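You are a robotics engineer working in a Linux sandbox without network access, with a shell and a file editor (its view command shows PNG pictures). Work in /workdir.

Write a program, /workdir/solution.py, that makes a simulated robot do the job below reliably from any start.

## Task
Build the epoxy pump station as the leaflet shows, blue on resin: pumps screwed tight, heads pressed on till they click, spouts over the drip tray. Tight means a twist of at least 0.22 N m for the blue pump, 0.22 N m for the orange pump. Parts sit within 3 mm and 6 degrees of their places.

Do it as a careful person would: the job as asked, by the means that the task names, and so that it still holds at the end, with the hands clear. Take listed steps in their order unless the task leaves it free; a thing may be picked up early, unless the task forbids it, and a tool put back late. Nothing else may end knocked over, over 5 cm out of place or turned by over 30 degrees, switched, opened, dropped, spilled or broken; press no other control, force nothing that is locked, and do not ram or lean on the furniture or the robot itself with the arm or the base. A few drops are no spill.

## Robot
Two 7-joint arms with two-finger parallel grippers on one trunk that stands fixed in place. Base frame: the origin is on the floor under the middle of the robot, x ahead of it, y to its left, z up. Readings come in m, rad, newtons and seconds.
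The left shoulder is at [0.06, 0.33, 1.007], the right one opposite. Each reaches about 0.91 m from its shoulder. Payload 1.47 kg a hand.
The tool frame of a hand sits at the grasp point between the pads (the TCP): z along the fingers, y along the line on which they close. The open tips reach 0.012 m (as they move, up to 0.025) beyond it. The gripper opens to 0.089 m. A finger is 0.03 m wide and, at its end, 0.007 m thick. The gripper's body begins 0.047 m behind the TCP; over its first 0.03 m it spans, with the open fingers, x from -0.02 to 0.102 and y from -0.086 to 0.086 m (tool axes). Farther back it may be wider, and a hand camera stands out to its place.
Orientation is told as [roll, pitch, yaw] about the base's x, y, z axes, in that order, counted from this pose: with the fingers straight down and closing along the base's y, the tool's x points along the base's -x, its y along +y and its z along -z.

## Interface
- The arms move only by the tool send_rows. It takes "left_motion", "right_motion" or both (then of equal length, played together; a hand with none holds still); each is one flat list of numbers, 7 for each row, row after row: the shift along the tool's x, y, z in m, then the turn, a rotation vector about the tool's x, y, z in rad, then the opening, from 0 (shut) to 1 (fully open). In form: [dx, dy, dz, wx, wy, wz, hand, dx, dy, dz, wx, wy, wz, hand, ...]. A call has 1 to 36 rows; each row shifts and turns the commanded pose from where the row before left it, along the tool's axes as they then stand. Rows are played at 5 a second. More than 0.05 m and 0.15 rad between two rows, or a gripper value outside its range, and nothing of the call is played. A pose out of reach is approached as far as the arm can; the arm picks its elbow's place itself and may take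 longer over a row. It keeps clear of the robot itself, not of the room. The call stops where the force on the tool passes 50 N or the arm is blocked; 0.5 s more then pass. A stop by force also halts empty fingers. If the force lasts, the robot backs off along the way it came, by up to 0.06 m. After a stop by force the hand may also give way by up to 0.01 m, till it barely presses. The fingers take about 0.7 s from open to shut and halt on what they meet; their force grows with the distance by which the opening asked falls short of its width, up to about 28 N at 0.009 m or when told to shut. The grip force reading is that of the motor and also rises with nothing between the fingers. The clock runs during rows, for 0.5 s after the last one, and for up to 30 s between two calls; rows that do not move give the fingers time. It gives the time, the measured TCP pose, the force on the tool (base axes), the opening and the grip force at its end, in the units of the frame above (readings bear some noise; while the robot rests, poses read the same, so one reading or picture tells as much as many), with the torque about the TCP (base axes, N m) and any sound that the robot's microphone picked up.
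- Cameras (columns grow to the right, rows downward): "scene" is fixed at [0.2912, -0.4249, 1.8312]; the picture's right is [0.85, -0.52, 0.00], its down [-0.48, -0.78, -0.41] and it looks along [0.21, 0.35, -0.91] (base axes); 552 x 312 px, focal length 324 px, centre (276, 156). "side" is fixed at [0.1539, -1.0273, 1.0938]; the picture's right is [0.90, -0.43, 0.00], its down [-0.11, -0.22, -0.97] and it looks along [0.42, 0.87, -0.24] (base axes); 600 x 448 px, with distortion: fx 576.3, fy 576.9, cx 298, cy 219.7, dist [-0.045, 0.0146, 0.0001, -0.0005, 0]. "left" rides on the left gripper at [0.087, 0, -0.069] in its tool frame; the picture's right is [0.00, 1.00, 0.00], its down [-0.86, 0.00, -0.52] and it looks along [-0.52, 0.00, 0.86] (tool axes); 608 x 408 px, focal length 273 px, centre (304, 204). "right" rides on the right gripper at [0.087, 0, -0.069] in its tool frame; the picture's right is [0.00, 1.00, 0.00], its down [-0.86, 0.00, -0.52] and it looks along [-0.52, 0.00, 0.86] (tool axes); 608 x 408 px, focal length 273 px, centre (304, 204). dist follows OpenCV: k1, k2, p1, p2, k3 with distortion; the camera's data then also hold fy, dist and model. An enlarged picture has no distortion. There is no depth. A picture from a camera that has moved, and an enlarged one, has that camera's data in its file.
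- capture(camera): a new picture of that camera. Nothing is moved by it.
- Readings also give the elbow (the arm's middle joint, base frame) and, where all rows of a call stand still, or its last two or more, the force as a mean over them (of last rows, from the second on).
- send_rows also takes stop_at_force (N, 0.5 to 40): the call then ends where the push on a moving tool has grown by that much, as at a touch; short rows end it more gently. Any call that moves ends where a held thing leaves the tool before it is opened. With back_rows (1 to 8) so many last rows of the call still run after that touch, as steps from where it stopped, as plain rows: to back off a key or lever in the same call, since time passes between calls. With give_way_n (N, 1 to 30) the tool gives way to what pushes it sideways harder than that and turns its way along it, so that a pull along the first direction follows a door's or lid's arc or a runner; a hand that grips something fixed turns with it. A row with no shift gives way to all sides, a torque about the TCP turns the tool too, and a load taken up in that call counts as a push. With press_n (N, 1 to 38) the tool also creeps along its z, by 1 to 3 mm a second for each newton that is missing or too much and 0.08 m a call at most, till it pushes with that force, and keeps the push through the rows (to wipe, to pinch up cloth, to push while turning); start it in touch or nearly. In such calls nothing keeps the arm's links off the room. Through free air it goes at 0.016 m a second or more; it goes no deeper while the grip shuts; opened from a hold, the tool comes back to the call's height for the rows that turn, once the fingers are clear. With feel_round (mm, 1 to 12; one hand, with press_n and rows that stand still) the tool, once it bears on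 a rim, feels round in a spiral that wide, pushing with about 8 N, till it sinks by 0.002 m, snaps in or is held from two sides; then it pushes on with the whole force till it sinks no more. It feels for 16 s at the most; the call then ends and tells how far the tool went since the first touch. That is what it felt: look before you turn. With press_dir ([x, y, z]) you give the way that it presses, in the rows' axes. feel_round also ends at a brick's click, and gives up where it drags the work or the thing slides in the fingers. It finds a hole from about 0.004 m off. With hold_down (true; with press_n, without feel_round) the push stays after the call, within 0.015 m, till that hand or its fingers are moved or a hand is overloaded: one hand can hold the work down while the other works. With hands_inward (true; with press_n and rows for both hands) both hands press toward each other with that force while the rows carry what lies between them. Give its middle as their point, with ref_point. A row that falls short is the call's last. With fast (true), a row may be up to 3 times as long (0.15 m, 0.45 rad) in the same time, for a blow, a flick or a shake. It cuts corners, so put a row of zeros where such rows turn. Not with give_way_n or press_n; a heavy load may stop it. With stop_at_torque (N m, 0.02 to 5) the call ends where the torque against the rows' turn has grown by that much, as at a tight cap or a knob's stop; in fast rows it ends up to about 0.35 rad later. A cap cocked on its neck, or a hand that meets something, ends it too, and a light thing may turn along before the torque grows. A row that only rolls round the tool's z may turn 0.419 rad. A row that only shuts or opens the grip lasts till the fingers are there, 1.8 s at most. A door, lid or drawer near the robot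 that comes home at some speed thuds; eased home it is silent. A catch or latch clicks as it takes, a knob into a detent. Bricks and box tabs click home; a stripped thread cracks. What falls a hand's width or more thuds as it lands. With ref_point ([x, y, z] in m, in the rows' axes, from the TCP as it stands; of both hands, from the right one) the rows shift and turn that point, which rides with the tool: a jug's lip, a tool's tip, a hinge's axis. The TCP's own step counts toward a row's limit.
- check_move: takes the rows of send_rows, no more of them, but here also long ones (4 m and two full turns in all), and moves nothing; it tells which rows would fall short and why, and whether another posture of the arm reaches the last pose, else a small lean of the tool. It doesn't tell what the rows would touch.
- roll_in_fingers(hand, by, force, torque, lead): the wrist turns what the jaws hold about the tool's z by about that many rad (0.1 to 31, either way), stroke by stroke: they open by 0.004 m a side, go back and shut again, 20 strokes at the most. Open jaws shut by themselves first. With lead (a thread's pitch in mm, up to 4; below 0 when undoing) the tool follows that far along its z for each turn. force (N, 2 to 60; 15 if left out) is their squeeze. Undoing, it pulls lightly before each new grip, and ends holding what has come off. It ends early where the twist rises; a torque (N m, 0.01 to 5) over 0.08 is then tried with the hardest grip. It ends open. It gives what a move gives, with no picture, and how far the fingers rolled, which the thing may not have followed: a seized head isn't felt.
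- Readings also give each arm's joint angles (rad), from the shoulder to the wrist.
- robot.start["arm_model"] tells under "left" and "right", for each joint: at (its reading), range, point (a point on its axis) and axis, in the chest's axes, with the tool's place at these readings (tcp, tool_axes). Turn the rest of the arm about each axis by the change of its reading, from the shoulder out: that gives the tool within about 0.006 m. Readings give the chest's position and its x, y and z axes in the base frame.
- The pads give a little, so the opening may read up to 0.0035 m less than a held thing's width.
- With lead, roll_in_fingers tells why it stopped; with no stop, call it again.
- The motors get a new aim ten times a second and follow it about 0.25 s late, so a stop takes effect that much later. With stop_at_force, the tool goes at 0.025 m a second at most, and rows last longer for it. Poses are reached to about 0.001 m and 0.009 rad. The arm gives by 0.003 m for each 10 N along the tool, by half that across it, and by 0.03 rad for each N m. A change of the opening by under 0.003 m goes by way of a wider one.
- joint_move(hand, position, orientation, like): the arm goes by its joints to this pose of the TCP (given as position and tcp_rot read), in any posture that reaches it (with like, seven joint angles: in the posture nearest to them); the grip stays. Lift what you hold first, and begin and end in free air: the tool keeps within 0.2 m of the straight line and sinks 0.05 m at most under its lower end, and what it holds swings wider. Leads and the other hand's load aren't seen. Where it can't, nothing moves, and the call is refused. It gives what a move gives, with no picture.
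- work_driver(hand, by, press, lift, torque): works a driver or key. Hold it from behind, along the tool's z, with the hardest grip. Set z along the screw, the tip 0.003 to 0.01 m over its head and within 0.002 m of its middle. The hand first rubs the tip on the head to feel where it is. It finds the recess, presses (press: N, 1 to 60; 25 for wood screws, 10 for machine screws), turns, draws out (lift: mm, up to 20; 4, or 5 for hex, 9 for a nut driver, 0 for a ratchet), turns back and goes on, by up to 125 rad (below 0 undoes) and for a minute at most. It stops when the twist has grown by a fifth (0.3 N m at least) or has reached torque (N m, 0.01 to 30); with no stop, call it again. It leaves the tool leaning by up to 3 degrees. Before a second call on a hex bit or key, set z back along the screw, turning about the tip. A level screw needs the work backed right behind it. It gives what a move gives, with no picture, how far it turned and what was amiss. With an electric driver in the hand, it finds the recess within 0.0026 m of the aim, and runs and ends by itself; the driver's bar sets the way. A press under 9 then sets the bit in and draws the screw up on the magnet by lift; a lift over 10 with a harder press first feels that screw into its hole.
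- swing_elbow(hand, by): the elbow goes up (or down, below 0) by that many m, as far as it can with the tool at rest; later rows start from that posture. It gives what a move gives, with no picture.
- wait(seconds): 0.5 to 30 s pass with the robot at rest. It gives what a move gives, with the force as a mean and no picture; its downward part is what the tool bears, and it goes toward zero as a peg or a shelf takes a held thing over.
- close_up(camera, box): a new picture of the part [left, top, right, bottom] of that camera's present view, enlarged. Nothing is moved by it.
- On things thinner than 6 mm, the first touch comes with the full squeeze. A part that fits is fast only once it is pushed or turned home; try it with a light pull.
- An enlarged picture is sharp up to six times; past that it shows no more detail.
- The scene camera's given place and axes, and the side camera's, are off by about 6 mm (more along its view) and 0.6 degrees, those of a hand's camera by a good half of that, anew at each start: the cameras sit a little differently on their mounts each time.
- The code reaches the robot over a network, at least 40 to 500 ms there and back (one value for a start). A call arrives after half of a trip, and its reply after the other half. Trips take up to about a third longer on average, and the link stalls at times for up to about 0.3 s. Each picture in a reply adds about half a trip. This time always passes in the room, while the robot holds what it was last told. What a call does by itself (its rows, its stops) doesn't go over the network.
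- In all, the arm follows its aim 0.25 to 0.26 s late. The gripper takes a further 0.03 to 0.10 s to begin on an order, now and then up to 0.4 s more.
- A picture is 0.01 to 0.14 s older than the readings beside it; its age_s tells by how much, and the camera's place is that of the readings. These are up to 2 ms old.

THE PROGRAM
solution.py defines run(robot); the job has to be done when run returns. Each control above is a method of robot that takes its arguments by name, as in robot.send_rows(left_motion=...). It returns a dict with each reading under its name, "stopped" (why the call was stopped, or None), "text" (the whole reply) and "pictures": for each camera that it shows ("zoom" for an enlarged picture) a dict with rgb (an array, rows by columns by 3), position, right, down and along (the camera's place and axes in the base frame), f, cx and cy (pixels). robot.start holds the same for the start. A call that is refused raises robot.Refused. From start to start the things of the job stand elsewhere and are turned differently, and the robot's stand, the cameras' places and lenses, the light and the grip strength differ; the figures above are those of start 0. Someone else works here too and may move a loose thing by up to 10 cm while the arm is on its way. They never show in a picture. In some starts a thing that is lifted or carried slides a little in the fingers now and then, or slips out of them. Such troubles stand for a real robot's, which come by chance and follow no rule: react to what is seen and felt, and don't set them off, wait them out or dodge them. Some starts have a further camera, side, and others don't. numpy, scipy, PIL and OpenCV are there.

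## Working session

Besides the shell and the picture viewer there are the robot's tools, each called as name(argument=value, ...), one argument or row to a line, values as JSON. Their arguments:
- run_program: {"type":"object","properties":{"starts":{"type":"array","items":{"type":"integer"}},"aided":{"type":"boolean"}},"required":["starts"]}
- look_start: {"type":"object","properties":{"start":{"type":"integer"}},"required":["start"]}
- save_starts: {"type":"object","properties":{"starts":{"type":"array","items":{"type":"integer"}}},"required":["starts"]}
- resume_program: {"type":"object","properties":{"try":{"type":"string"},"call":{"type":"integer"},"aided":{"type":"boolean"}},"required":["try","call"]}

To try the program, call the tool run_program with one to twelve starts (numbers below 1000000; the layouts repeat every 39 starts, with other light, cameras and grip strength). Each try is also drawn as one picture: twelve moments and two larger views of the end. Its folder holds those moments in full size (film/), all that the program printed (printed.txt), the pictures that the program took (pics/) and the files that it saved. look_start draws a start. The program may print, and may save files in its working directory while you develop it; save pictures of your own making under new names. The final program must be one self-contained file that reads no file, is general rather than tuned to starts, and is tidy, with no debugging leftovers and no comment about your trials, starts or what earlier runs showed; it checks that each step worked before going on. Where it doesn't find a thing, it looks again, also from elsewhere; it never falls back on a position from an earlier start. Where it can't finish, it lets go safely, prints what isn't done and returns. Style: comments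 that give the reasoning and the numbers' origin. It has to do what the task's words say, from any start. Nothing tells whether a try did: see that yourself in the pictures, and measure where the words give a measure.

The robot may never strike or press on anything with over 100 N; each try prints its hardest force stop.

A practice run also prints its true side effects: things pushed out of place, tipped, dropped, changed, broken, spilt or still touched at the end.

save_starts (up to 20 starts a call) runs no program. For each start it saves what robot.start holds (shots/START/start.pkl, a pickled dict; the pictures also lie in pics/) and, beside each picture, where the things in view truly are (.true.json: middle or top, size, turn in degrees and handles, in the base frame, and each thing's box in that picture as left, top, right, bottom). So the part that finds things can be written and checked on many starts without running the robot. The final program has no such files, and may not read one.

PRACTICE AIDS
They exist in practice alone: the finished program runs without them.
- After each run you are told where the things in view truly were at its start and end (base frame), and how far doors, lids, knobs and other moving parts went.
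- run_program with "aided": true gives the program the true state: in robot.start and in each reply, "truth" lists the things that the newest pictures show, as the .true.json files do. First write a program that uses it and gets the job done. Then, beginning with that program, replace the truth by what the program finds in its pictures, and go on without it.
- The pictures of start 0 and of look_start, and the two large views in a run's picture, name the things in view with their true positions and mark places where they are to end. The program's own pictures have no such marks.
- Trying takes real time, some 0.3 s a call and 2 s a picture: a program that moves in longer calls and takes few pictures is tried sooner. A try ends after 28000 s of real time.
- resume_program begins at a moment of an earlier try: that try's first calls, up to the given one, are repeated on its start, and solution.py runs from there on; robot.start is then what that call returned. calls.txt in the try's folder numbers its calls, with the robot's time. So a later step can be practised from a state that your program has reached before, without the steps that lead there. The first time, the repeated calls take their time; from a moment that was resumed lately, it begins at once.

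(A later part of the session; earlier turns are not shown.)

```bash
        # Only edges were measured; closing the gaps between them fills in plain tops.
        clutter = cv2.morphologyEx(cv2.dilate(clutter, disc(0.002)), cv2.MORPH_CLOSE, disc(0.012))
        self.fixed.heights = np.maximum(self.fixed.heights, clutter)

    def take_stock(self):
        """Look over the bench, learn how the cameras sit, and find every part."""
        for arm in self.arms:
            self.park(arm)
        for shift in (0, 0.07, -0.07):
            stations = self.survey(shift)
            views = list(itertools.chain(*stations))
            matches = Overhead(views).matches(self.stand, frame(UP * BENCH), np.radians(np.arange(0, 360, 6)), 1)
            self.stand.pose = matches[0][1]
            try:
                for arm in self.arms[::-1]:
                    self.calibrate(arm, views)
                break
            except Missing:
                self.stand.pose = None
        else:
            raise Trouble("the stand was not found")
        overhead = Overhead(views)
        for part in self.parts[1:]:
            self.find(part, overhead)
        self.map_clutter(stations, overhead)

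    def search(self, part):
        """Look for a part that is not where it was: first around there, then over the whole bench."""
        last, part.pose = part.pose, None
        if last is not None:
            x, y = np.clip(last[:2, 3], (0.47, -0.55), (0.68, 0.55))
            arm = self.busy if y * self.busy.sign > -0.1 else self.arms[int(y < 0)]
            views = self.station(arm, x, y, 0.42 if last[0, 3] < 0.5 else 0.55)
            area = np.clip([last[:2, 3] - 0.25, last[:2, 3] + 0.25], *WORK_AREA)
            if self.find(part, Overhead(views, area), fallen=True):
                return
        for shift in (0.05, -0.05):
            if self.find(part, Overhead(list(itertools.chain(*self.survey(shift)))), fallen=True):
                return
        raise Impossible(f"the {part} was not found")

    def confirm(self, part, views, freedom, reach=0.006):
        """Measure a part where it is expected."""
        pose, shown = fit(part, views, self.others(part), freedom, reach)
        if shown < CONVINCING[part.kind]:
            raise Missing(part, "is not where it was")
        if part is self.stand:
            for rider in self.mounted:
                rider.pose = pose @ np.linalg.inv(part.pose) @ rider.pose
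        part.pose = pose

    # ----- taking and bringing -----

    def access(self, arm, part, pose, poses, terrain, rise):
        """For each grasp, the cost of the best way to use it on the part in that pose, and that tool pose."""
        tools = likenesses(part, pose)[None] @ poses[:, None]
        costs = rate(arm, tools, HANDLING[part.kind].opening, terrain, rise)
        return costs.min(1), tools[np.arange(len(poses)), costs.argmin(1)]

    def free_spots(self, part, terrain):
        """Poses for setting the part down for a moment; first those that both arms reach best."""
        radius = np.linalg.norm(part.corners[:, :2], axis=1).max() + 0.012
        level = terrain.around(radius) - cv2.erode(terrain.heights, disc(radius)) < 0.001
        cells = np.argwhere(level & (terrain.heights < BENCH + 0.006) & (cv2.erode(self.floor.astype(np.uint8), disc(radius)) > 0))
        places = np.c_[MAP_CORNER + CELL * cells, terrain.heights[tuple(cells.T)]]
        costs = np.max([np.linalg.norm(places - arm.shoulder, axis=1) for arm in self.arms], axis=0)
        costs += 2 * (terrain.around(radius + 0.03)[tuple(cells.T)] - BENCH) + 0.5 * np.linalg.norm(places - part.middle, axis=1)
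        symmetry = HANDLING[part.kind].symmetry
        for _ in range(8):
            if np.isfinite(costs).any():
                place = places[np.argmin(costs)]
                costs[np.linalg.norm(places - place, axis=1) < 0.05] = np.inf
                yield [frame(place, UP * yaw) for yaw in np.arange(0, 2 * np.pi / symmetry, np.pi / 4)]

    def plan(self, part, goal):
        """The arm and the tool pose for taking the part, and where to set it down between, or None."""
        poses, costs = grasps(part)
        terrain = self.terrain(part)
        rise = HANDLING[part.kind].entry + 0.03
        takes = [self.access(arm, part, part.pose, poses, terrain, 0.07) for arm in self.arms]
        gives = [self.access(arm, part, goal, poses, terrain, rise)[0] for arm in self.arms]

        def best(ends, between=None, extra=0):
            totals = np.array([costs + take[0] + end for take, end in zip(takes, ends)])
            which, grasp = np.unravel_index(np.argmin(totals), totals.shape)
            return totals.min() + extra, self.arms[which], takes[which][1][grasp], between

        choices = [best(gives)]
        detour = 4.5  # each further grasp is one more chance to lose the part
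        for spots in self.free_spots(part, terrain) if part.kind != "tube" else ():
            if min(choice[0] for choice in choices) < detour + 2 + len(choices) / 4:
                break
            for spot in spots:
                there = [self.access(arm, part, spot, poses, terrain, 0.07)[0] for arm in self.arms]
                onward = np.min([costs + first + second for first, second in zip(there, gives)])
                choices.append(best(there, spot, onward + detour))
        cost, *choice = min(choices, key=lambda choice: choice[0])
        if not np.isfinite(cost):
            raise Impossible(f"no hand can bring the {part} to its place")
        return choice

    def take(self, arm, part, tool):
        """Grasp the part at this tool pose, measuring it anew at each stage of the approach."""
        handling = HANDLING[part.kind]
        self.use(arm)
        arm.set_fingers(handling.opening)
        planned, views = part.pose, []
        tips = apply(tool, hand_skin(handling.opening))[:, 2].min()
        over = apply(part.pose, part.corners)[:, 2].max() - tips + 0.008
        self.travel(arm, shifted(tool, UP * max(0.07, over + 0.025)))
        for height in (over, 0):
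            views.append(arm.look(apply(part.pose, part.corners)))
            self.confirm(part, views, STANDING if tilt_of(planned) < 0.1 else ANY_WAY, 0.008)
            if np.linalg.norm(part.pose[:3, 3] - planned[:3, 3]) > 0.008:
                raise Trouble(f"the {part} has moved")
            grasp = follow(tool, planned, part)
            arm.settle(shifted(grasp, UP * over))
        if arm.feel_down(arm.pose[2, 3] - grasp[2, 3], gently=0) and arm.pose[2, 3] > grasp[2, 3] + 0.003:
            arm.move(shifted(grasp, UP * (over + 0.02)))
            raise Missing(part, "or something beside it is in the way of the fingers")
        arm.settle(grasp)
        arm.set_fingers(0)
        if abs(arm.gap - handling.width) > 0.004:
            self.let_go(arm, part)
            raise Missing(part, "was not gripped as planned")
        arm.held, arm.held_gap, arm.hold = part, arm.gap, np.linalg.inv(arm.pose) @ part.pose
        arm.hold[1, 3] -= apply(arm.hold, [UP * handling.tips[0]])[0, 1]  # the fingers centre it
        lift = 0.05 if part.kind == "tube" else 0.02  # a tube has to clear its socket
        arm.move(shifted(arm.pose, UP * lift), 0.01)
        self.check_hold(arm)

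    def check_hold(self, arm, view=None):
        """Measure the part in the fingers.  It can slide down and swing about the closing line."""
        part = arm.held
        view = view or arm.look(apply(part.pose, part.corners))
        closing = arm.pose[:3, 1]
        pivot = part.pose[:3, 3] - apply(arm.pose, [UP * (tip_reach(arm.gap) - 0.008)])[0]
        freedom = np.c_[loose(0.0005, 0.0003, 0.0003, 0.004, 0, 0.004, axes=arm.pose), loose(0, 0, 0.003, 0, 0, 0),
                        0.02 * np.r_[np.cross(closing, pivot), closing]]
        pose, shown = fit(part, [view], self.others(part), freedom, 0.003)
        for slide in (0.004, 0.009, 0.015) if shown < 0.55 else ():
            other, more = fit(part, [view], self.others(part), freedom * 3, 0.006, shifted(part.pose, -UP * slide))
            if more > shown + 0.08:
                pose, shown = other, more
        if shown > 0.25:
            part.pose, arm.hold = pose, np.linalg.inv(arm.pose) @ pose

    def let_go(self, arm, part):
        """Open the fingers and rise clear of the part."""
        arm.held = None
        arm.set_fingers(HANDLING[part.kind].opening - 0.004)
        tips = apply(arm.pose, hand_skin(round(arm.gap, 3)))[:, 2].min()
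        arm.move(shifted(arm.pose, UP * (max(apply(part.pose, part.corners)[:, 2].max() - tips, 0) + 0.025)), 0.015)

    def placing(self, arm, goal, rise):
        """The likeness of the goal to which the held part is best brought, as a turn of it."""
        part = arm.held
        turns = likenesses(part, np.eye(4))
        costs = rate(arm, goal @ turns @ np.linalg.inv(arm.hold), HANDLING[part.kind].opening - 0.004, self.terrain(part), rise)
        if not np.isfinite(costs.min()):
            raise Trouble(f"the {part} can't be brought there as it is held")
        return turns[np.argmin(costs)]

    def set_down(self, arm, spot):
        part = arm.held
        spot = spot @ self.placing(arm, spot, 0.03)
        self.travel(arm, shifted(spot @ np.linalg.inv(arm.hold), UP * 0.025))
        self.check_hold(arm)
        arm.move(shifted(spot @ np.linalg.inv(arm.hold), UP * 0.012))
        arm.feel_down(0.016, 3)
        self.let_go(arm, part)

    def fetch(self, part, goal):
        """Get the part into a hand that can bring it to the goal."""
        for _ in range(4):
            arm, tool, between = self.plan(part, goal)
            self.take(arm, part, tool)
            if between is None:
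                return arm
            self.set_down(arm, between)
        raise Trouble(f"the {part} did not get into a suitable grasp")


def follow(tool, planned, part):
    """The tool pose planned for the part, moved along with it to where it is now."""
    change = part.pose @ np.linalg.inv(planned)
    turn = 0 if HANDLING[part.kind].symmetry > 4 and tilt_of(planned) < 0.1 else yaw_of(change)
    pivot = apply(planned, [UP * HANDLING[part.kind].tips[0]])[0]
    return frame(apply(change, [pivot])[0], UP * turn) @ shifted(tool, -pivot)
EOF
cat > h_job.py <<'EOF'


# ---------------------------------------------------------------------------
# The job, in the leaflet's order
# ---------------------------------------------------------------------------

# Heights of each part's foot over that of the part beneath it, when home.
TUBE_SEAT, PUMP_SEAT, HEAD_SEAT = 0.0123, 0.1095, 0.05
THREAD = 0.0095  # a pump first bears this far above its seat: a good three turns of 3 mm
TIGHT = 0.33  # N m: half as much again as the 0.22 asked for, since the reading's noise is 0.025


class Job(Cell):
    def seat(self, part):
        """The part beneath this one, and where this one belongs."""
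        yaw = UP * yaw_of(self.stand.pose)
        if part is self.tray:
            return self.stand, self.stand.pose @ frame((*TRAY_SEAT, PLATE_TOP))
        colour = part.colour or next(colour for colour, tube in self.tubes.items() if tube is part)
        pocket = self.stand.pose @ frame((*POCKETS[colour], PLATE_TOP))
        if part.kind == "bottle":
            return self.stand, pocket
        below, top, height = {"tube": (self.bottles[colour], BOTTLE_TOP, TUBE_SEAT),
                              "pump": (self.tubes[colour], 0.1133, PUMP_SEAT),
                              "head": (self.pumps[colour], 0.055, PUMP_SEAT + HEAD_SEAT)}[part.kind]
        axis = apply(below.pose, [UP * top])[0] if below in self.mounted else pocket[:3, 3]
        return below, frame((*axis[:2], pocket[2, 3] + height), yaw)

    def insert(self, arm):
        """Bring the held part over its seat, line the two up by sight, and lower it until it bears."""
        part = arm.held
        entry = HANDLING[part.kind].entry + (THREAD if part.kind == "pump" else 0)
        below, goal = self.seat(part)
        turn, views = self.placing(arm, goal, entry + 0.03), []

        def tool(height):
            return shifted(self.seat(part)[1] @ turn @ np.linalg.inv(arm.hold), UP * height)

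        self.travel(arm, tool(entry + 0.03))
        for height in (entry + 0.012, entry + 0.004):
            shown = apply(below.pose, below.corners)
            shown = shown if below is self.stand else shown[shown[:, 2] > shown[:, 2].max() - 0.04]
            views.append(arm.look(np.vstack([shown, apply(part.pose, part.corners)])))
            self.check_hold(arm, views[-1])
            self.confirm(below, views[-1:], FLAT if below is self.stand else MOUNTED)
            arm.settle(tool(height))
        bears = THREAD if part.kind == "pump" else 0
        force = 18 if part.kind == "head" else 4  # the head's catch takes at about 10 N
        arm.feel_down(arm.pose[2, 3] - tool(bears - (0.005 if part.kind == "head" else 0.002))[2, 3], force, 0.012)
        return part.pose[2, 3] - goal[2, 3] - bears

    def twist(self, arm, axis):
        """The torque that the hand puts on the pump, clockwise from above."""
        torque = arm.reading("wrist_torque") + np.cross(arm.pose[:3, 3] - axis, arm.reading("wrist_force"))
        return torque[2]

    def swing(self, arm, axis, terrain):
        """How far the hand can go round the axis from where it is, backward and clockwise."""
        angles = np.arange(0.1, 2.6, 0.1)
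        limits = []
        for sense in (-1, 1):
            poses = np.array([about(arm.pose, axis, sense * angle) for angle in angles])
            free = (arm.slack(poses) > 0) & (terrain.headroom(poses, hand_skin(0.048), [0.002])[0] > 0.001)
            limits.append(0.1 * np.argmin(np.r_[free, False]))
        return limits

    def screw(self, arm):
        """Turn the held pump down its thread stroke by stroke, pressing lightly, until it is tight."""
        pump = arm.held
        axis, seat = self.seat(pump)[1][:3, 3], self.seat(pump)[1][2, 3]
        terrain = self.terrain(pump)
        for _ in range(40):
            stroke = min(self.swing(arm, axis, terrain)[1], 2.5)
            near = pump.pose[2, 3] - seat < 0.002
            angles = np.arange(stroke, 0, -0.06 if near else -0.13)[::-1]
            down = (arm.pose[:3, :3].T @ -UP).tolist()
            stopped = arm.play([about(arm.pose, axis, angle) for angle in angles], press_n=4, press_dir=down, stop_at_torque=0.15)
            if stopped and self.tighten(arm, axis, terrain):
                return
            self.regrip(arm, axis, terrain)
        raise Trouble(f"the {pump} does not get tight")

    def tighten(self, arm, axis, terrain):
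        """Small steps, each with a reading at rest; the seat takes 1.5 N m for each rad."""
        start = arm.pose
        for step in range(1, 14):
            if self.swing(arm, axis, terrain)[1] < 0.1:
                return False
            arm.play([about(arm.pose, axis, 0.04)], still=2)
            twist = self.twist(arm, axis)
            if twist > TIGHT:
                return True
            if step > 3 and twist < 0.08:
                return False
        return False

    def regrip(self, arm, axis, terrain):
        """Open, swing back, and take the collar again at the proper height."""
        pump, arm.held = arm.held, None
        arm.set_fingers(0.048)
        back = self.swing(arm, axis, terrain)[0]
        start = shifted(arm.pose, UP * (pump.pose[2, 3] - (arm.pose @ arm.hold)[2, 3]))
        arm.play([about(start, axis, -angle) for angle in np.arange(back, 0, -0.13)[::-1]], still=1)
        arm.settle(about(start, axis, -back))
        arm.set_fingers(0)
        arm.held, arm.hold = pump, np.linalg.inv(arm.pose) @ pump.pose

    def mount(self, part):
        arm = self.fetch(part, self.seat(part)[1])
        short = self.insert(arm)
        if part.kind == "pump":
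            self.screw(arm)
        self.let_go(arm, part)
        view = arm.look(apply(part.pose, part.corners))
        self.confirm(part, [view], MOUNTED)
        self.mounted.append(part)

    def steps(self):
        return [self.tray, *self.bottles.values(), *self.tubes.values(), *self.pumps.values(), *self.heads.values()]

    def build(self):
        self.take_stock()
        for part in self.steps():
            for _ in range(6):
                try:
                    if part.pose is None:
                        self.search(part)
                    self.mount(part)
                    break
                except Missing as trouble:
                    print(trouble)
                    if self.busy.held:
                        raise
                    self.search(trouble.part)
                except Trouble as trouble:
                    print(trouble)
                    if self.busy.held:
                        raise
        self.park(self.busy)


def about(pose, axis, angle):
    """The pose swung clockwise, seen from above, round an upright line."""
    return frame(axis, -UP * angle) @ shifted(pose, -axis)


def run(robot):
    Job(robot).build()
EOF
python3 - <<'EOF'
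s=open('a_base.py').read()
s=s.replace('''class Missing(Trouble)''','''class Impossible(Exception):
    """There is no way left to do a step."""


class Missing(Trouble)''')
open('a_base.py','w').write(s)
EOF
cd ..; sh build.sh; python3 -c "
from lib import *
print(CAMERA.round(3))
import time
for k,sh in(('tray',tray_shape()),('bottle',bottle_shape('blue')),('tube',tube_shape()),('pump',pump_shape('blue')),('head',head_shape('blue'))):
    t=time.time(); p,c=grasps(Part(k,'',sh)); print(k,len(p),len(hand_skin(0.05)),round(time.time()-t,1),sorted(set(np.round([tool_angles(x)[1] for x in p],2).tolist())))
"
```

```text
[[ 0.    -0.856 -0.516  0.087]
 [ 1.     0.     0.     0.   ]
 [ 0.    -0.516  0.856 -0.069]
 [ 0.     0.     0.     1.   ]]
tray 60 1619 0.2 [-0.8, -0.6, -0.4, -0.2, 0.0, 0.15, 0.3, 0.45, 0.6, 0.8]
bottle 30 1619 0.1 [-0.8, -0.6, -0.4, -0.2, 0.0, 0.15, 0.3, 0.45, 0.6, 0.8]
tube 10 1619 0.1 [-0.8, -0.6, -0.4, -0.2, 0.0, 0.15, 0.3, 0.45, 0.6, 0.8]
pump 30 1619 0.1 [-0.8, -0.6, -0.4, -0.2, 0.0, 0.15, 0.3, 0.45, 0.6, 0.8]
head 224 1619 0.3 [-0.8, -0.6, -0.4, -0.2, 0.0, 0.15, 0.3, 0.45, 0.6, 0.8]
```

```bash
cd /workdir && ls && wc -l src/* && cat src/a_base.py src/b_shapes.py src/c_arm.py
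```

```text
build.sh
data
dev.py
exp.py
lib.py
lib0.py
mont.py
off.py
pics
pp.sh
pq.sh
runs
shots
solution.py
src
start0
tmp
truth.py
   83 src/a_base.py
  153 src/b_shapes.py
  144 src/c_arm.py
  171 src/d_vision.py
  169 src/e_search.py
  145 src/f_plan.py
  373 src/g_cell.py
  148 src/h_job.py
   70 src/x_collect.py
 1456 total
import functools
import itertools
from dataclasses import dataclass

import cv2
import numpy as np
from scipy import ndimage
from scipy.spatial import ConvexHull, cKDTree
from scipy.spatial.transform import Rotation

# ---------------------------------------------------------------------------
# Poses.  Lengths are in m and angles in rad; a pose is a 4 x 4 matrix.
# ---------------------------------------------------------------------------

BENCH = 0.740  # height of the bench top
UP = np.array([0.0, 0.0, 1.0])
FINGERS_DOWN = np.diag([-1.0, 1.0, -1.0])  # the tool's axes at roll = pitch = yaw = 0


class Trouble(Exception):
    """A step went otherwise than planned."""


class Impossible(Exception):
    """There is no way left to do a step."""


class Missing(Trouble):
    """A part is not where it was taken to be."""

    def __init__(self, part, what):
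        super().__init__(f"the {part} {what}")
        self.part = part


def wrap(angle):
    return (angle + np.pi) % (2 * np.pi) - np.pi


def unit(vectors):
    return vectors / np.maximum(np.linalg.norm(vectors, axis=-1, keepdims=True), 1e-12)


def frame(position=(0, 0, 0), turn=(0, 0, 0)):
    """The pose at a position, turned by a rotation vector."""
    pose = np.eye(4)
    pose[:3, :3] = cv2.Rodrigues(np.array(turn, float))[0]
    pose[:3, 3] = position
    return pose


def shifted(pose, by):
    moved = pose.copy()
    moved[..., :3, 3] += by
    return moved


def apply(pose, points):
    return np.asarray(points) @ np.swapaxes(pose[..., :3, :3], -1, -2) + pose[..., None, :3, 3]


def turn_of(pose):
    return Rotation.from_matrix(pose[:3, :3]).as_rotvec()


def yaw_of(pose):
    return np.arctan2(pose[1, 0], pose[0, 0])


def tilt_of(pose):
    return np.arccos(np.clip(pose[2, 2], -1, 1))


def tool_pose(position, heading, lean=0.0, roll=0.0):
    """Heading is the way the camera's side of the hand faces; a lean above 0 points the fingers that way."""
    pose = frame(position)
    pose[:3, :3] = Rotation.from_euler("xyz", [roll, lean, heading - np.pi]).as_matrix() @ FINGERS_DOWN
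    return pose


def tool_angles(pose):
    roll, lean, yaw = Rotation.from_matrix(pose[:3, :3] @ FINGERS_DOWN).as_euler("xyz")
    return np.array([yaw + np.pi, lean, roll])


# ---------------------------------------------------------------------------
# Shapes.  Every thing is a list of convex, one-coloured pieces, with the origin under the
# middle of its foot.  The sizes were measured in enlarged pictures.
# ---------------------------------------------------------------------------

class Piece:
    def __init__(self, corners, colour):
        self.corners, self.colour = np.array(corners, float), colour
        self.planes = np.unique(ConvexHull(self.corners).equations.round(7), axis=0)

    def entry(self, origins, directions):
        """How far each ray runs until it enters the piece; infinite where it misses."""
        rate = directions @ self.planes[:, :3].T
        distance = -(origins @ self.planes[:, :3].T + self.planes[:, 3]) / np.where(rate == 0, 1e-12, rate)
        enter = np.where(rate < 0, distance, 0).max(-1)
        return np.where(enter < np.where(rate < 0, np.inf, distance).min(-1), enter, np.inf)


def box(xs, ys, zs, colour, pose=np.eye(4)):
    return Piece(apply(pose, list(itertools.product(xs, ys, zs))), colour)


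def lathe(profile, colour, pose=np.eye(4), core=(0, 0)):
    """A (radius, height) profile turned about z; with a core, about the corners of that rectangle."""
    angles = (np.arange(24) + 0.5) * np.pi / 12
    ring = np.c_[np.cos(angles), np.sin(angles)]
    corners = [np.c_[radius * ring + np.sign(ring) * core, np.full(24, height)] for radius, height in profile]
    return Piece(apply(pose, np.vstack(corners)), colour)


def rod(radius, bottom, top, colour, pose=np.eye(4), core=(0, 0)):
    return lathe([(radius, bottom), (radius, top)], colour, pose, core)


def quarter_turns(pose=np.eye(4)):
    return [pose @ frame(turn=UP * k * np.pi / 2) for k in range(4)]


def cast(origins, directions, solids):
    """The distance to and the first piece met by each ray; solids are (pose, pieces) pairs."""
    nearest = np.full(len(directions), np.inf)
    met = np.full(len(directions), None, object)
    for pose, pieces in solids:
        local = (origins - pose[:3, 3]) @ pose[:3, :3], directions @ pose[:3, :3]
        for piece in pieces:
            distance = piece.entry(*local)
            met[distance < nearest] = piece
            nearest = np.minimum(nearest, distance)
    return nearest, met


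PLATE_TOP = 0.009
POCKETS = {"blue": (-0.05, 0.035), "orange": (0.05, 0.035)}  # on the stand, whose -y side takes the drip tray
TRAY_SEAT = (0.0, -0.04)
BOTTLE_TOP = 0.1225
SPOUT = frame((0, 0, 0.0176), (np.pi / 2, 0, 0))  # along the head's -y


def stand_shape():
    pieces = [box((-0.105, 0.105), (-0.08, 0.08), (0, PLATE_TOP), "dark")]
    wall = [(0.0268, PLATE_TOP), (0.0314, PLATE_TOP), (0.0314, 0.042), (0.0304, 0.043), (0.0274, 0.043), (0.0268, 0.039)]
    for colour, middle in POCKETS.items():
        for side in quarter_turns(frame((*middle, 0))):
            pieces.append(Piece(apply(side, [(x, s * x, z) for x, z in wall for s in (-1, 1)]), colour))
    return pieces


def tray_shape():
    """Bare steel mirrors anything, but the rim always shows as a thin bright line."""
    return [rod(0.005, 0, 0.0155, None, core=(0.075, 0.02)), rod(0.004, 0.0155, 0.016, "line", core=(0.0749, 0.02))]


def bottle_shape(colour):
    body = lathe([(0.0027, 0), (0.0047, 0.002), (0.0047, 0.1014), (0.0017, 0.1054)], "white", core=(0.0213, 0.0213))
    bands = [box((0.02, 0.0262), (-0.0211, 0.0211), (0.0771, 0.0918), colour, side) for side in quarter_turns()]
    return [body, rod(0.0135, 0.105, BOTTLE_TOP, "rim"), rod(0.0095, BOTTLE_TOP, BOTTLE_TOP + 1e-4, "dark"), *bands]


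def tube_shape():
    return [rod(0.004, 0, 0.1, "white"), lathe([(0.004, 0.099), (0.0088, 0.104), (0.0088, 0.11)], "white"),
            rod(0.013, 0.1102, 0.1133, "dark"), rod(0.006, 0.1133, 0.1264, "white")]


def pump_shape(colour):
    return [rod(0.0185, 0, 0.0205, colour), rod(0.0107, 0.0205, 0.05, colour), rod(0.0036, 0.05, 0.061, "white")]


def head_shape(colour):
    return [rod(0.0133, 0, 0.0233, colour), rod(0.0031, 0.01, 0.0616, colour, SPOUT),
            rod(0.003, 0.0082, 0.0176, colour, frame((0, -0.062, 0)))]


def big_tray_shape():
    """The two grey trays on which the parts are laid out."""
    rims = [box((-0.095, 0.095), (s * 0.141, s * 0.145), (0, 0.013), "dark") for s in (-1, 1)]
    rims += [box((s * 0.091, s * 0.095), (-0.145, 0.145), (0, 0.013), "dark") for s in (-1, 1)]
    return [box((-0.095, 0.095), (-0.145, 0.145), (0, 0.004), "dark"), *rims]


LEAFLET_SLANT = 0.577  # how far it leans back for each m of height


def leaflet_shape():
    """A wedge, with the origin in the middle of its front edge."""
    side = [(0, 0), (0.265 * LEAFLET_SLANT, 0.265), (0.2, 0)]
    return [Piece([(x, y, z) for x, z in side for y in (-0.22, 0.22)], None)]


FULL_GAP = 0.089


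def tip_reach(gap):
    """How far the tips reach beyond the TCP: the fingers swing on links 0.055 m long."""
    return np.sqrt(0.055**2 - (0.0355 - (FULL_GAP - gap) / 2) ** 2) - 0.030


def hand_shape(gap):
    """The gripper, its camera and the wrist, in the tool's frame."""
    pad, tip = gap / 2, tip_reach(gap)
    knuckle = np.interp(gap, (0, 0.03, 0.06, FULL_GAP), (0.054, 0.066, 0.078, 0.087))
    finger = [(pad, tip), (pad + 0.007, tip), (pad + 0.014, tip - 0.011), (pad + 0.014, tip - 0.042), (pad, tip - 0.042)]
    link = [(pad, tip - 0.042), (pad + 0.018, tip - 0.040), (knuckle, tip - 0.072), (knuckle, tip - 0.09),
            (0.03, -0.11), (0.005, -0.075), (pad, tip - 0.062)]
    pieces = [Piece([(x, s * y, z) for y, z in outline for x in (-0.015, 0.015)], "dark")
              for outline in (finger, link) for s in (-1, 1)]
    body = [(x * sx, 0.05 * sy, z) for x, z in ((0.022, -0.062), (0.037, -0.11), (0.037, -0.15))
            for sx in (-1, 1) for sy in (-1, 1)]
    return pieces + [Piece(body, "dark"), rod(0.045, -0.29, -0.15, None),
                     box((-0.058, 0), (-0.018, 0.018), (-0.12, -0.08), None),
                     box((0.078, 0.11), (-0.018, 0.018), (-0.10, -0.066), None),
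                     box((0.03, 0.10), (-0.018, 0.018), (-0.13, -0.095), None)]


@dataclass(eq=False)
class Part:
    kind: str
    colour: str
    pieces: list
    pose: np.ndarray = None  # where it was last known to be

    def __str__(self):
        return f"{self.colour} {self.kind}".strip()

    @property
    def corners(self):
        return np.vstack([piece.corners for piece in self.pieces])

    @property
    def middle(self):
        corners = apply(self.pose, self.corners)
        return (corners.min(0) + corners.max(0)) / 2


# ---------------------------------------------------------------------------
# The arms
# ---------------------------------------------------------------------------

# Link lengths from robot.start["arm_model"]: shoulder to elbow, elbow to wrist, and the wrist's
# place behind the TCP and off the tool's axis.
UPPER_ARM, FOREARM, WRIST_BACK, WRIST_OFFSET = 0.2977, 0.3512, 0.247, 0.076
CAMERA_SLANT = 0.5425  # the camera looks straight down when the tool leans by this much
CAMERA = frame((0.087, 0, -0.069), (0, -CAMERA_SLANT, 0)) @ frame(turn=UP * np.pi / 2)  # in the tool's frame


class Arm:
    def __init__(self, robot, side):
        self.robot, self.side = robot, side
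        self.sign = 1 if side == "left" else -1
        self.shoulder = np.array([0.06, 0.33 * self.sign, 1.007])
        self.reply = robot.start
        self.opening = min(self.gap, FULL_GAP)
        self.mount = np.zeros(6)  # how far the camera truly sits from its given place
        self.lens = robot.start["pictures"][side]
        self.white = None  # the bench's colour in this camera
        self.held, self.hold, self.held_gap = None, None, 0  # the part in the fingers, and its pose in the tool's frame

    def reading(self, name):
        return np.array(self.reply[f"{self.side}_{name}"])

    @property
    def pose(self):
        roll, lean, yaw = self.reading("tcp_rot")
        return tool_pose(self.reading("position"), yaw + np.pi, lean, roll)

    @property
    def gap(self):
        return float(self.reading("finger_gap"))

    def bearing(self, point):
        return np.arctan2(point[1] - self.shoulder[1], point[0] - self.shoulder[0])

    def slack(self, poses):
        """How far (m) tool poses lie inside what the arm reaches with its elbow up; below 0 is outside."""
        axis = poses[..., :3, 2]
        flange = poses[..., :3, 3] - WRIST_BACK * axis - self.shoulder
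        forearm = flange
        for _ in range(3):  # the wrist lies off the tool's axis on the side from which the forearm comes
            outward = unit(forearm - np.sum(forearm * axis, -1, keepdims=True) * axis)
            wrist = flange - WRIST_OFFSET * outward
            span = np.linalg.norm(wrist, axis=-1, keepdims=True)
            along = unit(wrist)
            cosine = np.clip((UPPER_ARM**2 + span**2 - FOREARM**2) / (2 * UPPER_ARM * span), -1, 1)
            elbow = UPPER_ARM * (cosine * along + np.sqrt(1 - cosine**2) * unit(UP - along[..., 2:] * along))
            forearm = unit(wrist - elbow)
        roll = np.arccos(np.clip(np.sum(outward * poses[..., :3, 0], -1), -1, 1))
        bend = np.arccos(np.clip(np.sum(forearm * axis, -1), -1, 1))
        return np.min([
            UPPER_ARM + FOREARM - 0.008 - span[..., 0],  # never quite stretched
            np.hypot(wrist[..., 0], wrist[..., 1]) - 0.10,  # nor the wrist right over the shoulder
            0.2 * (2.8 - roll),  # the last joint ends at 3.05
            0.2 * (bend - 0.3),  # a straight wrist is singular
            0.2 * (2.3 - bend),  # a folded one brings the hand to the forearm
            0.2 * (np.sum(outward * unit(flange * [1, 1, 0]), -1) + 0.1),  # nor the wrist flipped over
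        ], axis=0)

    def line(self, start, goal, step, turn=0.11):
        """Poses from start (left out) to goal; the heading never passes the last joint's end stop."""
        ends = []
        for pose in (start, goal):
            angles = tool_angles(pose)
            bearing = self.bearing(pose[:3, 3] - WRIST_BACK * pose[:3, 2])
            angles[0] = bearing + wrap(angles[0] - bearing)
            ends.append(np.r_[pose[:3, 3], angles])
        change = ends[1] - ends[0]
        count = int(max(np.linalg.norm(change[:3]) / step, np.abs(change[3:]).sum() / turn)) + 1
        return [tool_pose(at[:3], *at[3:]) for at in np.linspace(*ends, count + 1)[1:]]

    def play(self, poses, still=0, **options):
        """Go through the poses, a row each, then stand for some rows.  Returns why it stopped, or None."""
        rows, last = [], self.pose
        for pose in poses:
            step = np.linalg.inv(last) @ pose
            rows.append([*step[:3, 3], *turn_of(step)])
            last = pose
        rows += [[0.0] * 6] * still
        for first in range(0, len(rows), 36):
            numbers = [float(n) for row in rows[first:first + 36] for n in (*row, self.opening / FULL_GAP)]
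            self.reply = self.robot.send_rows(**{f"{self.side}_motion": numbers}, **options)
            if self.held and self.gap < self.held_gap - 0.006:
                part, self.held = self.held, None
                raise Missing(part, "left the fingers")
            if self.held:
                self.held.pose = self.pose @ self.hold
            if self.reply["stopped"]:
                break
        return self.reply["stopped"]

    def move(self, goal, step=0.02):
        """A straight move through free air."""
        stopped = self.play(self.line(self.pose, goal, step), still=1)
        if stopped:
            raise Trouble(f"the {self.side} arm was stopped: {stopped}")

    def settle(self, goal):
        """A move ends about 1 mm off; small steps take most of that out."""
        for _ in range(4):
            error = np.linalg.inv(self.pose) @ goal
            if np.linalg.norm(error[:3, 3]) < 0.0005 and np.linalg.norm(turn_of(error)) < 0.006:
                break
            self.move(goal, 0.01)

    def feel_down(self, depth, force=4.0, gently=0.008):
        """Go straight down until something bears that force, the last stretch at 10 mm/s.  True at a touch."""
        start, quick = self.pose, max(depth - gently, 0)
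        depths = np.r_[np.arange(quick, 0, -0.005)[::-1], np.arange(depth, quick, -0.002)[::-1]]
        return bool(self.play([shifted(start, -UP * down) for down in depths], stop_at_force=force))

    def set_fingers(self, gap):
        self.opening = gap
        self.play([], still=1)

    def camera_pose(self, camera, heading, lean):
        """The tool pose that puts the camera at a point."""
        pose = tool_pose(camera, heading, lean)
        return shifted(pose, -pose[:3, :3] @ CAMERA[:3, 3])

    def pixels(self, poses, points):
        """Where points lie in the picture with the tool at these poses."""
        local = apply(np.linalg.inv(poses @ CAMERA), points)
        return (self.lens["cx"], self.lens["cy"]) + self.lens["f"] * local[..., :2] / np.maximum(local[..., 2:], 0.01)

    def look(self, points=None):
        """A picture; with points, enlarged to just hold them."""
        if points is not None:
            size, pixels = np.array(self.lens["rgb"].shape[1::-1]), self.pixels(self.pose, points)
            half = size / 2 * np.clip(((np.ptp(pixels, axis=0) + 50) / size).max(), 1 / 4, 1)
            middle = np.clip((pixels.min(0) + pixels.max(0)) / 2, half, size - half)
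            if half[0] < 0.45 * size[0]:
                area = [int(n) for n in np.r_[middle - half, middle + half]]
                return View(self.robot.close_up(camera=self.side, box=area)["pictures"]["zoom"], self)
        return View(self.robot.capture(camera=self.side)["pictures"][self.side], self)

    def rest_pose(self):
        """High at the arm's own side, out of the other's way."""
        return tool_pose([0.33, 0.56 * self.sign, 1.12], 0.7 * self.sign)
```

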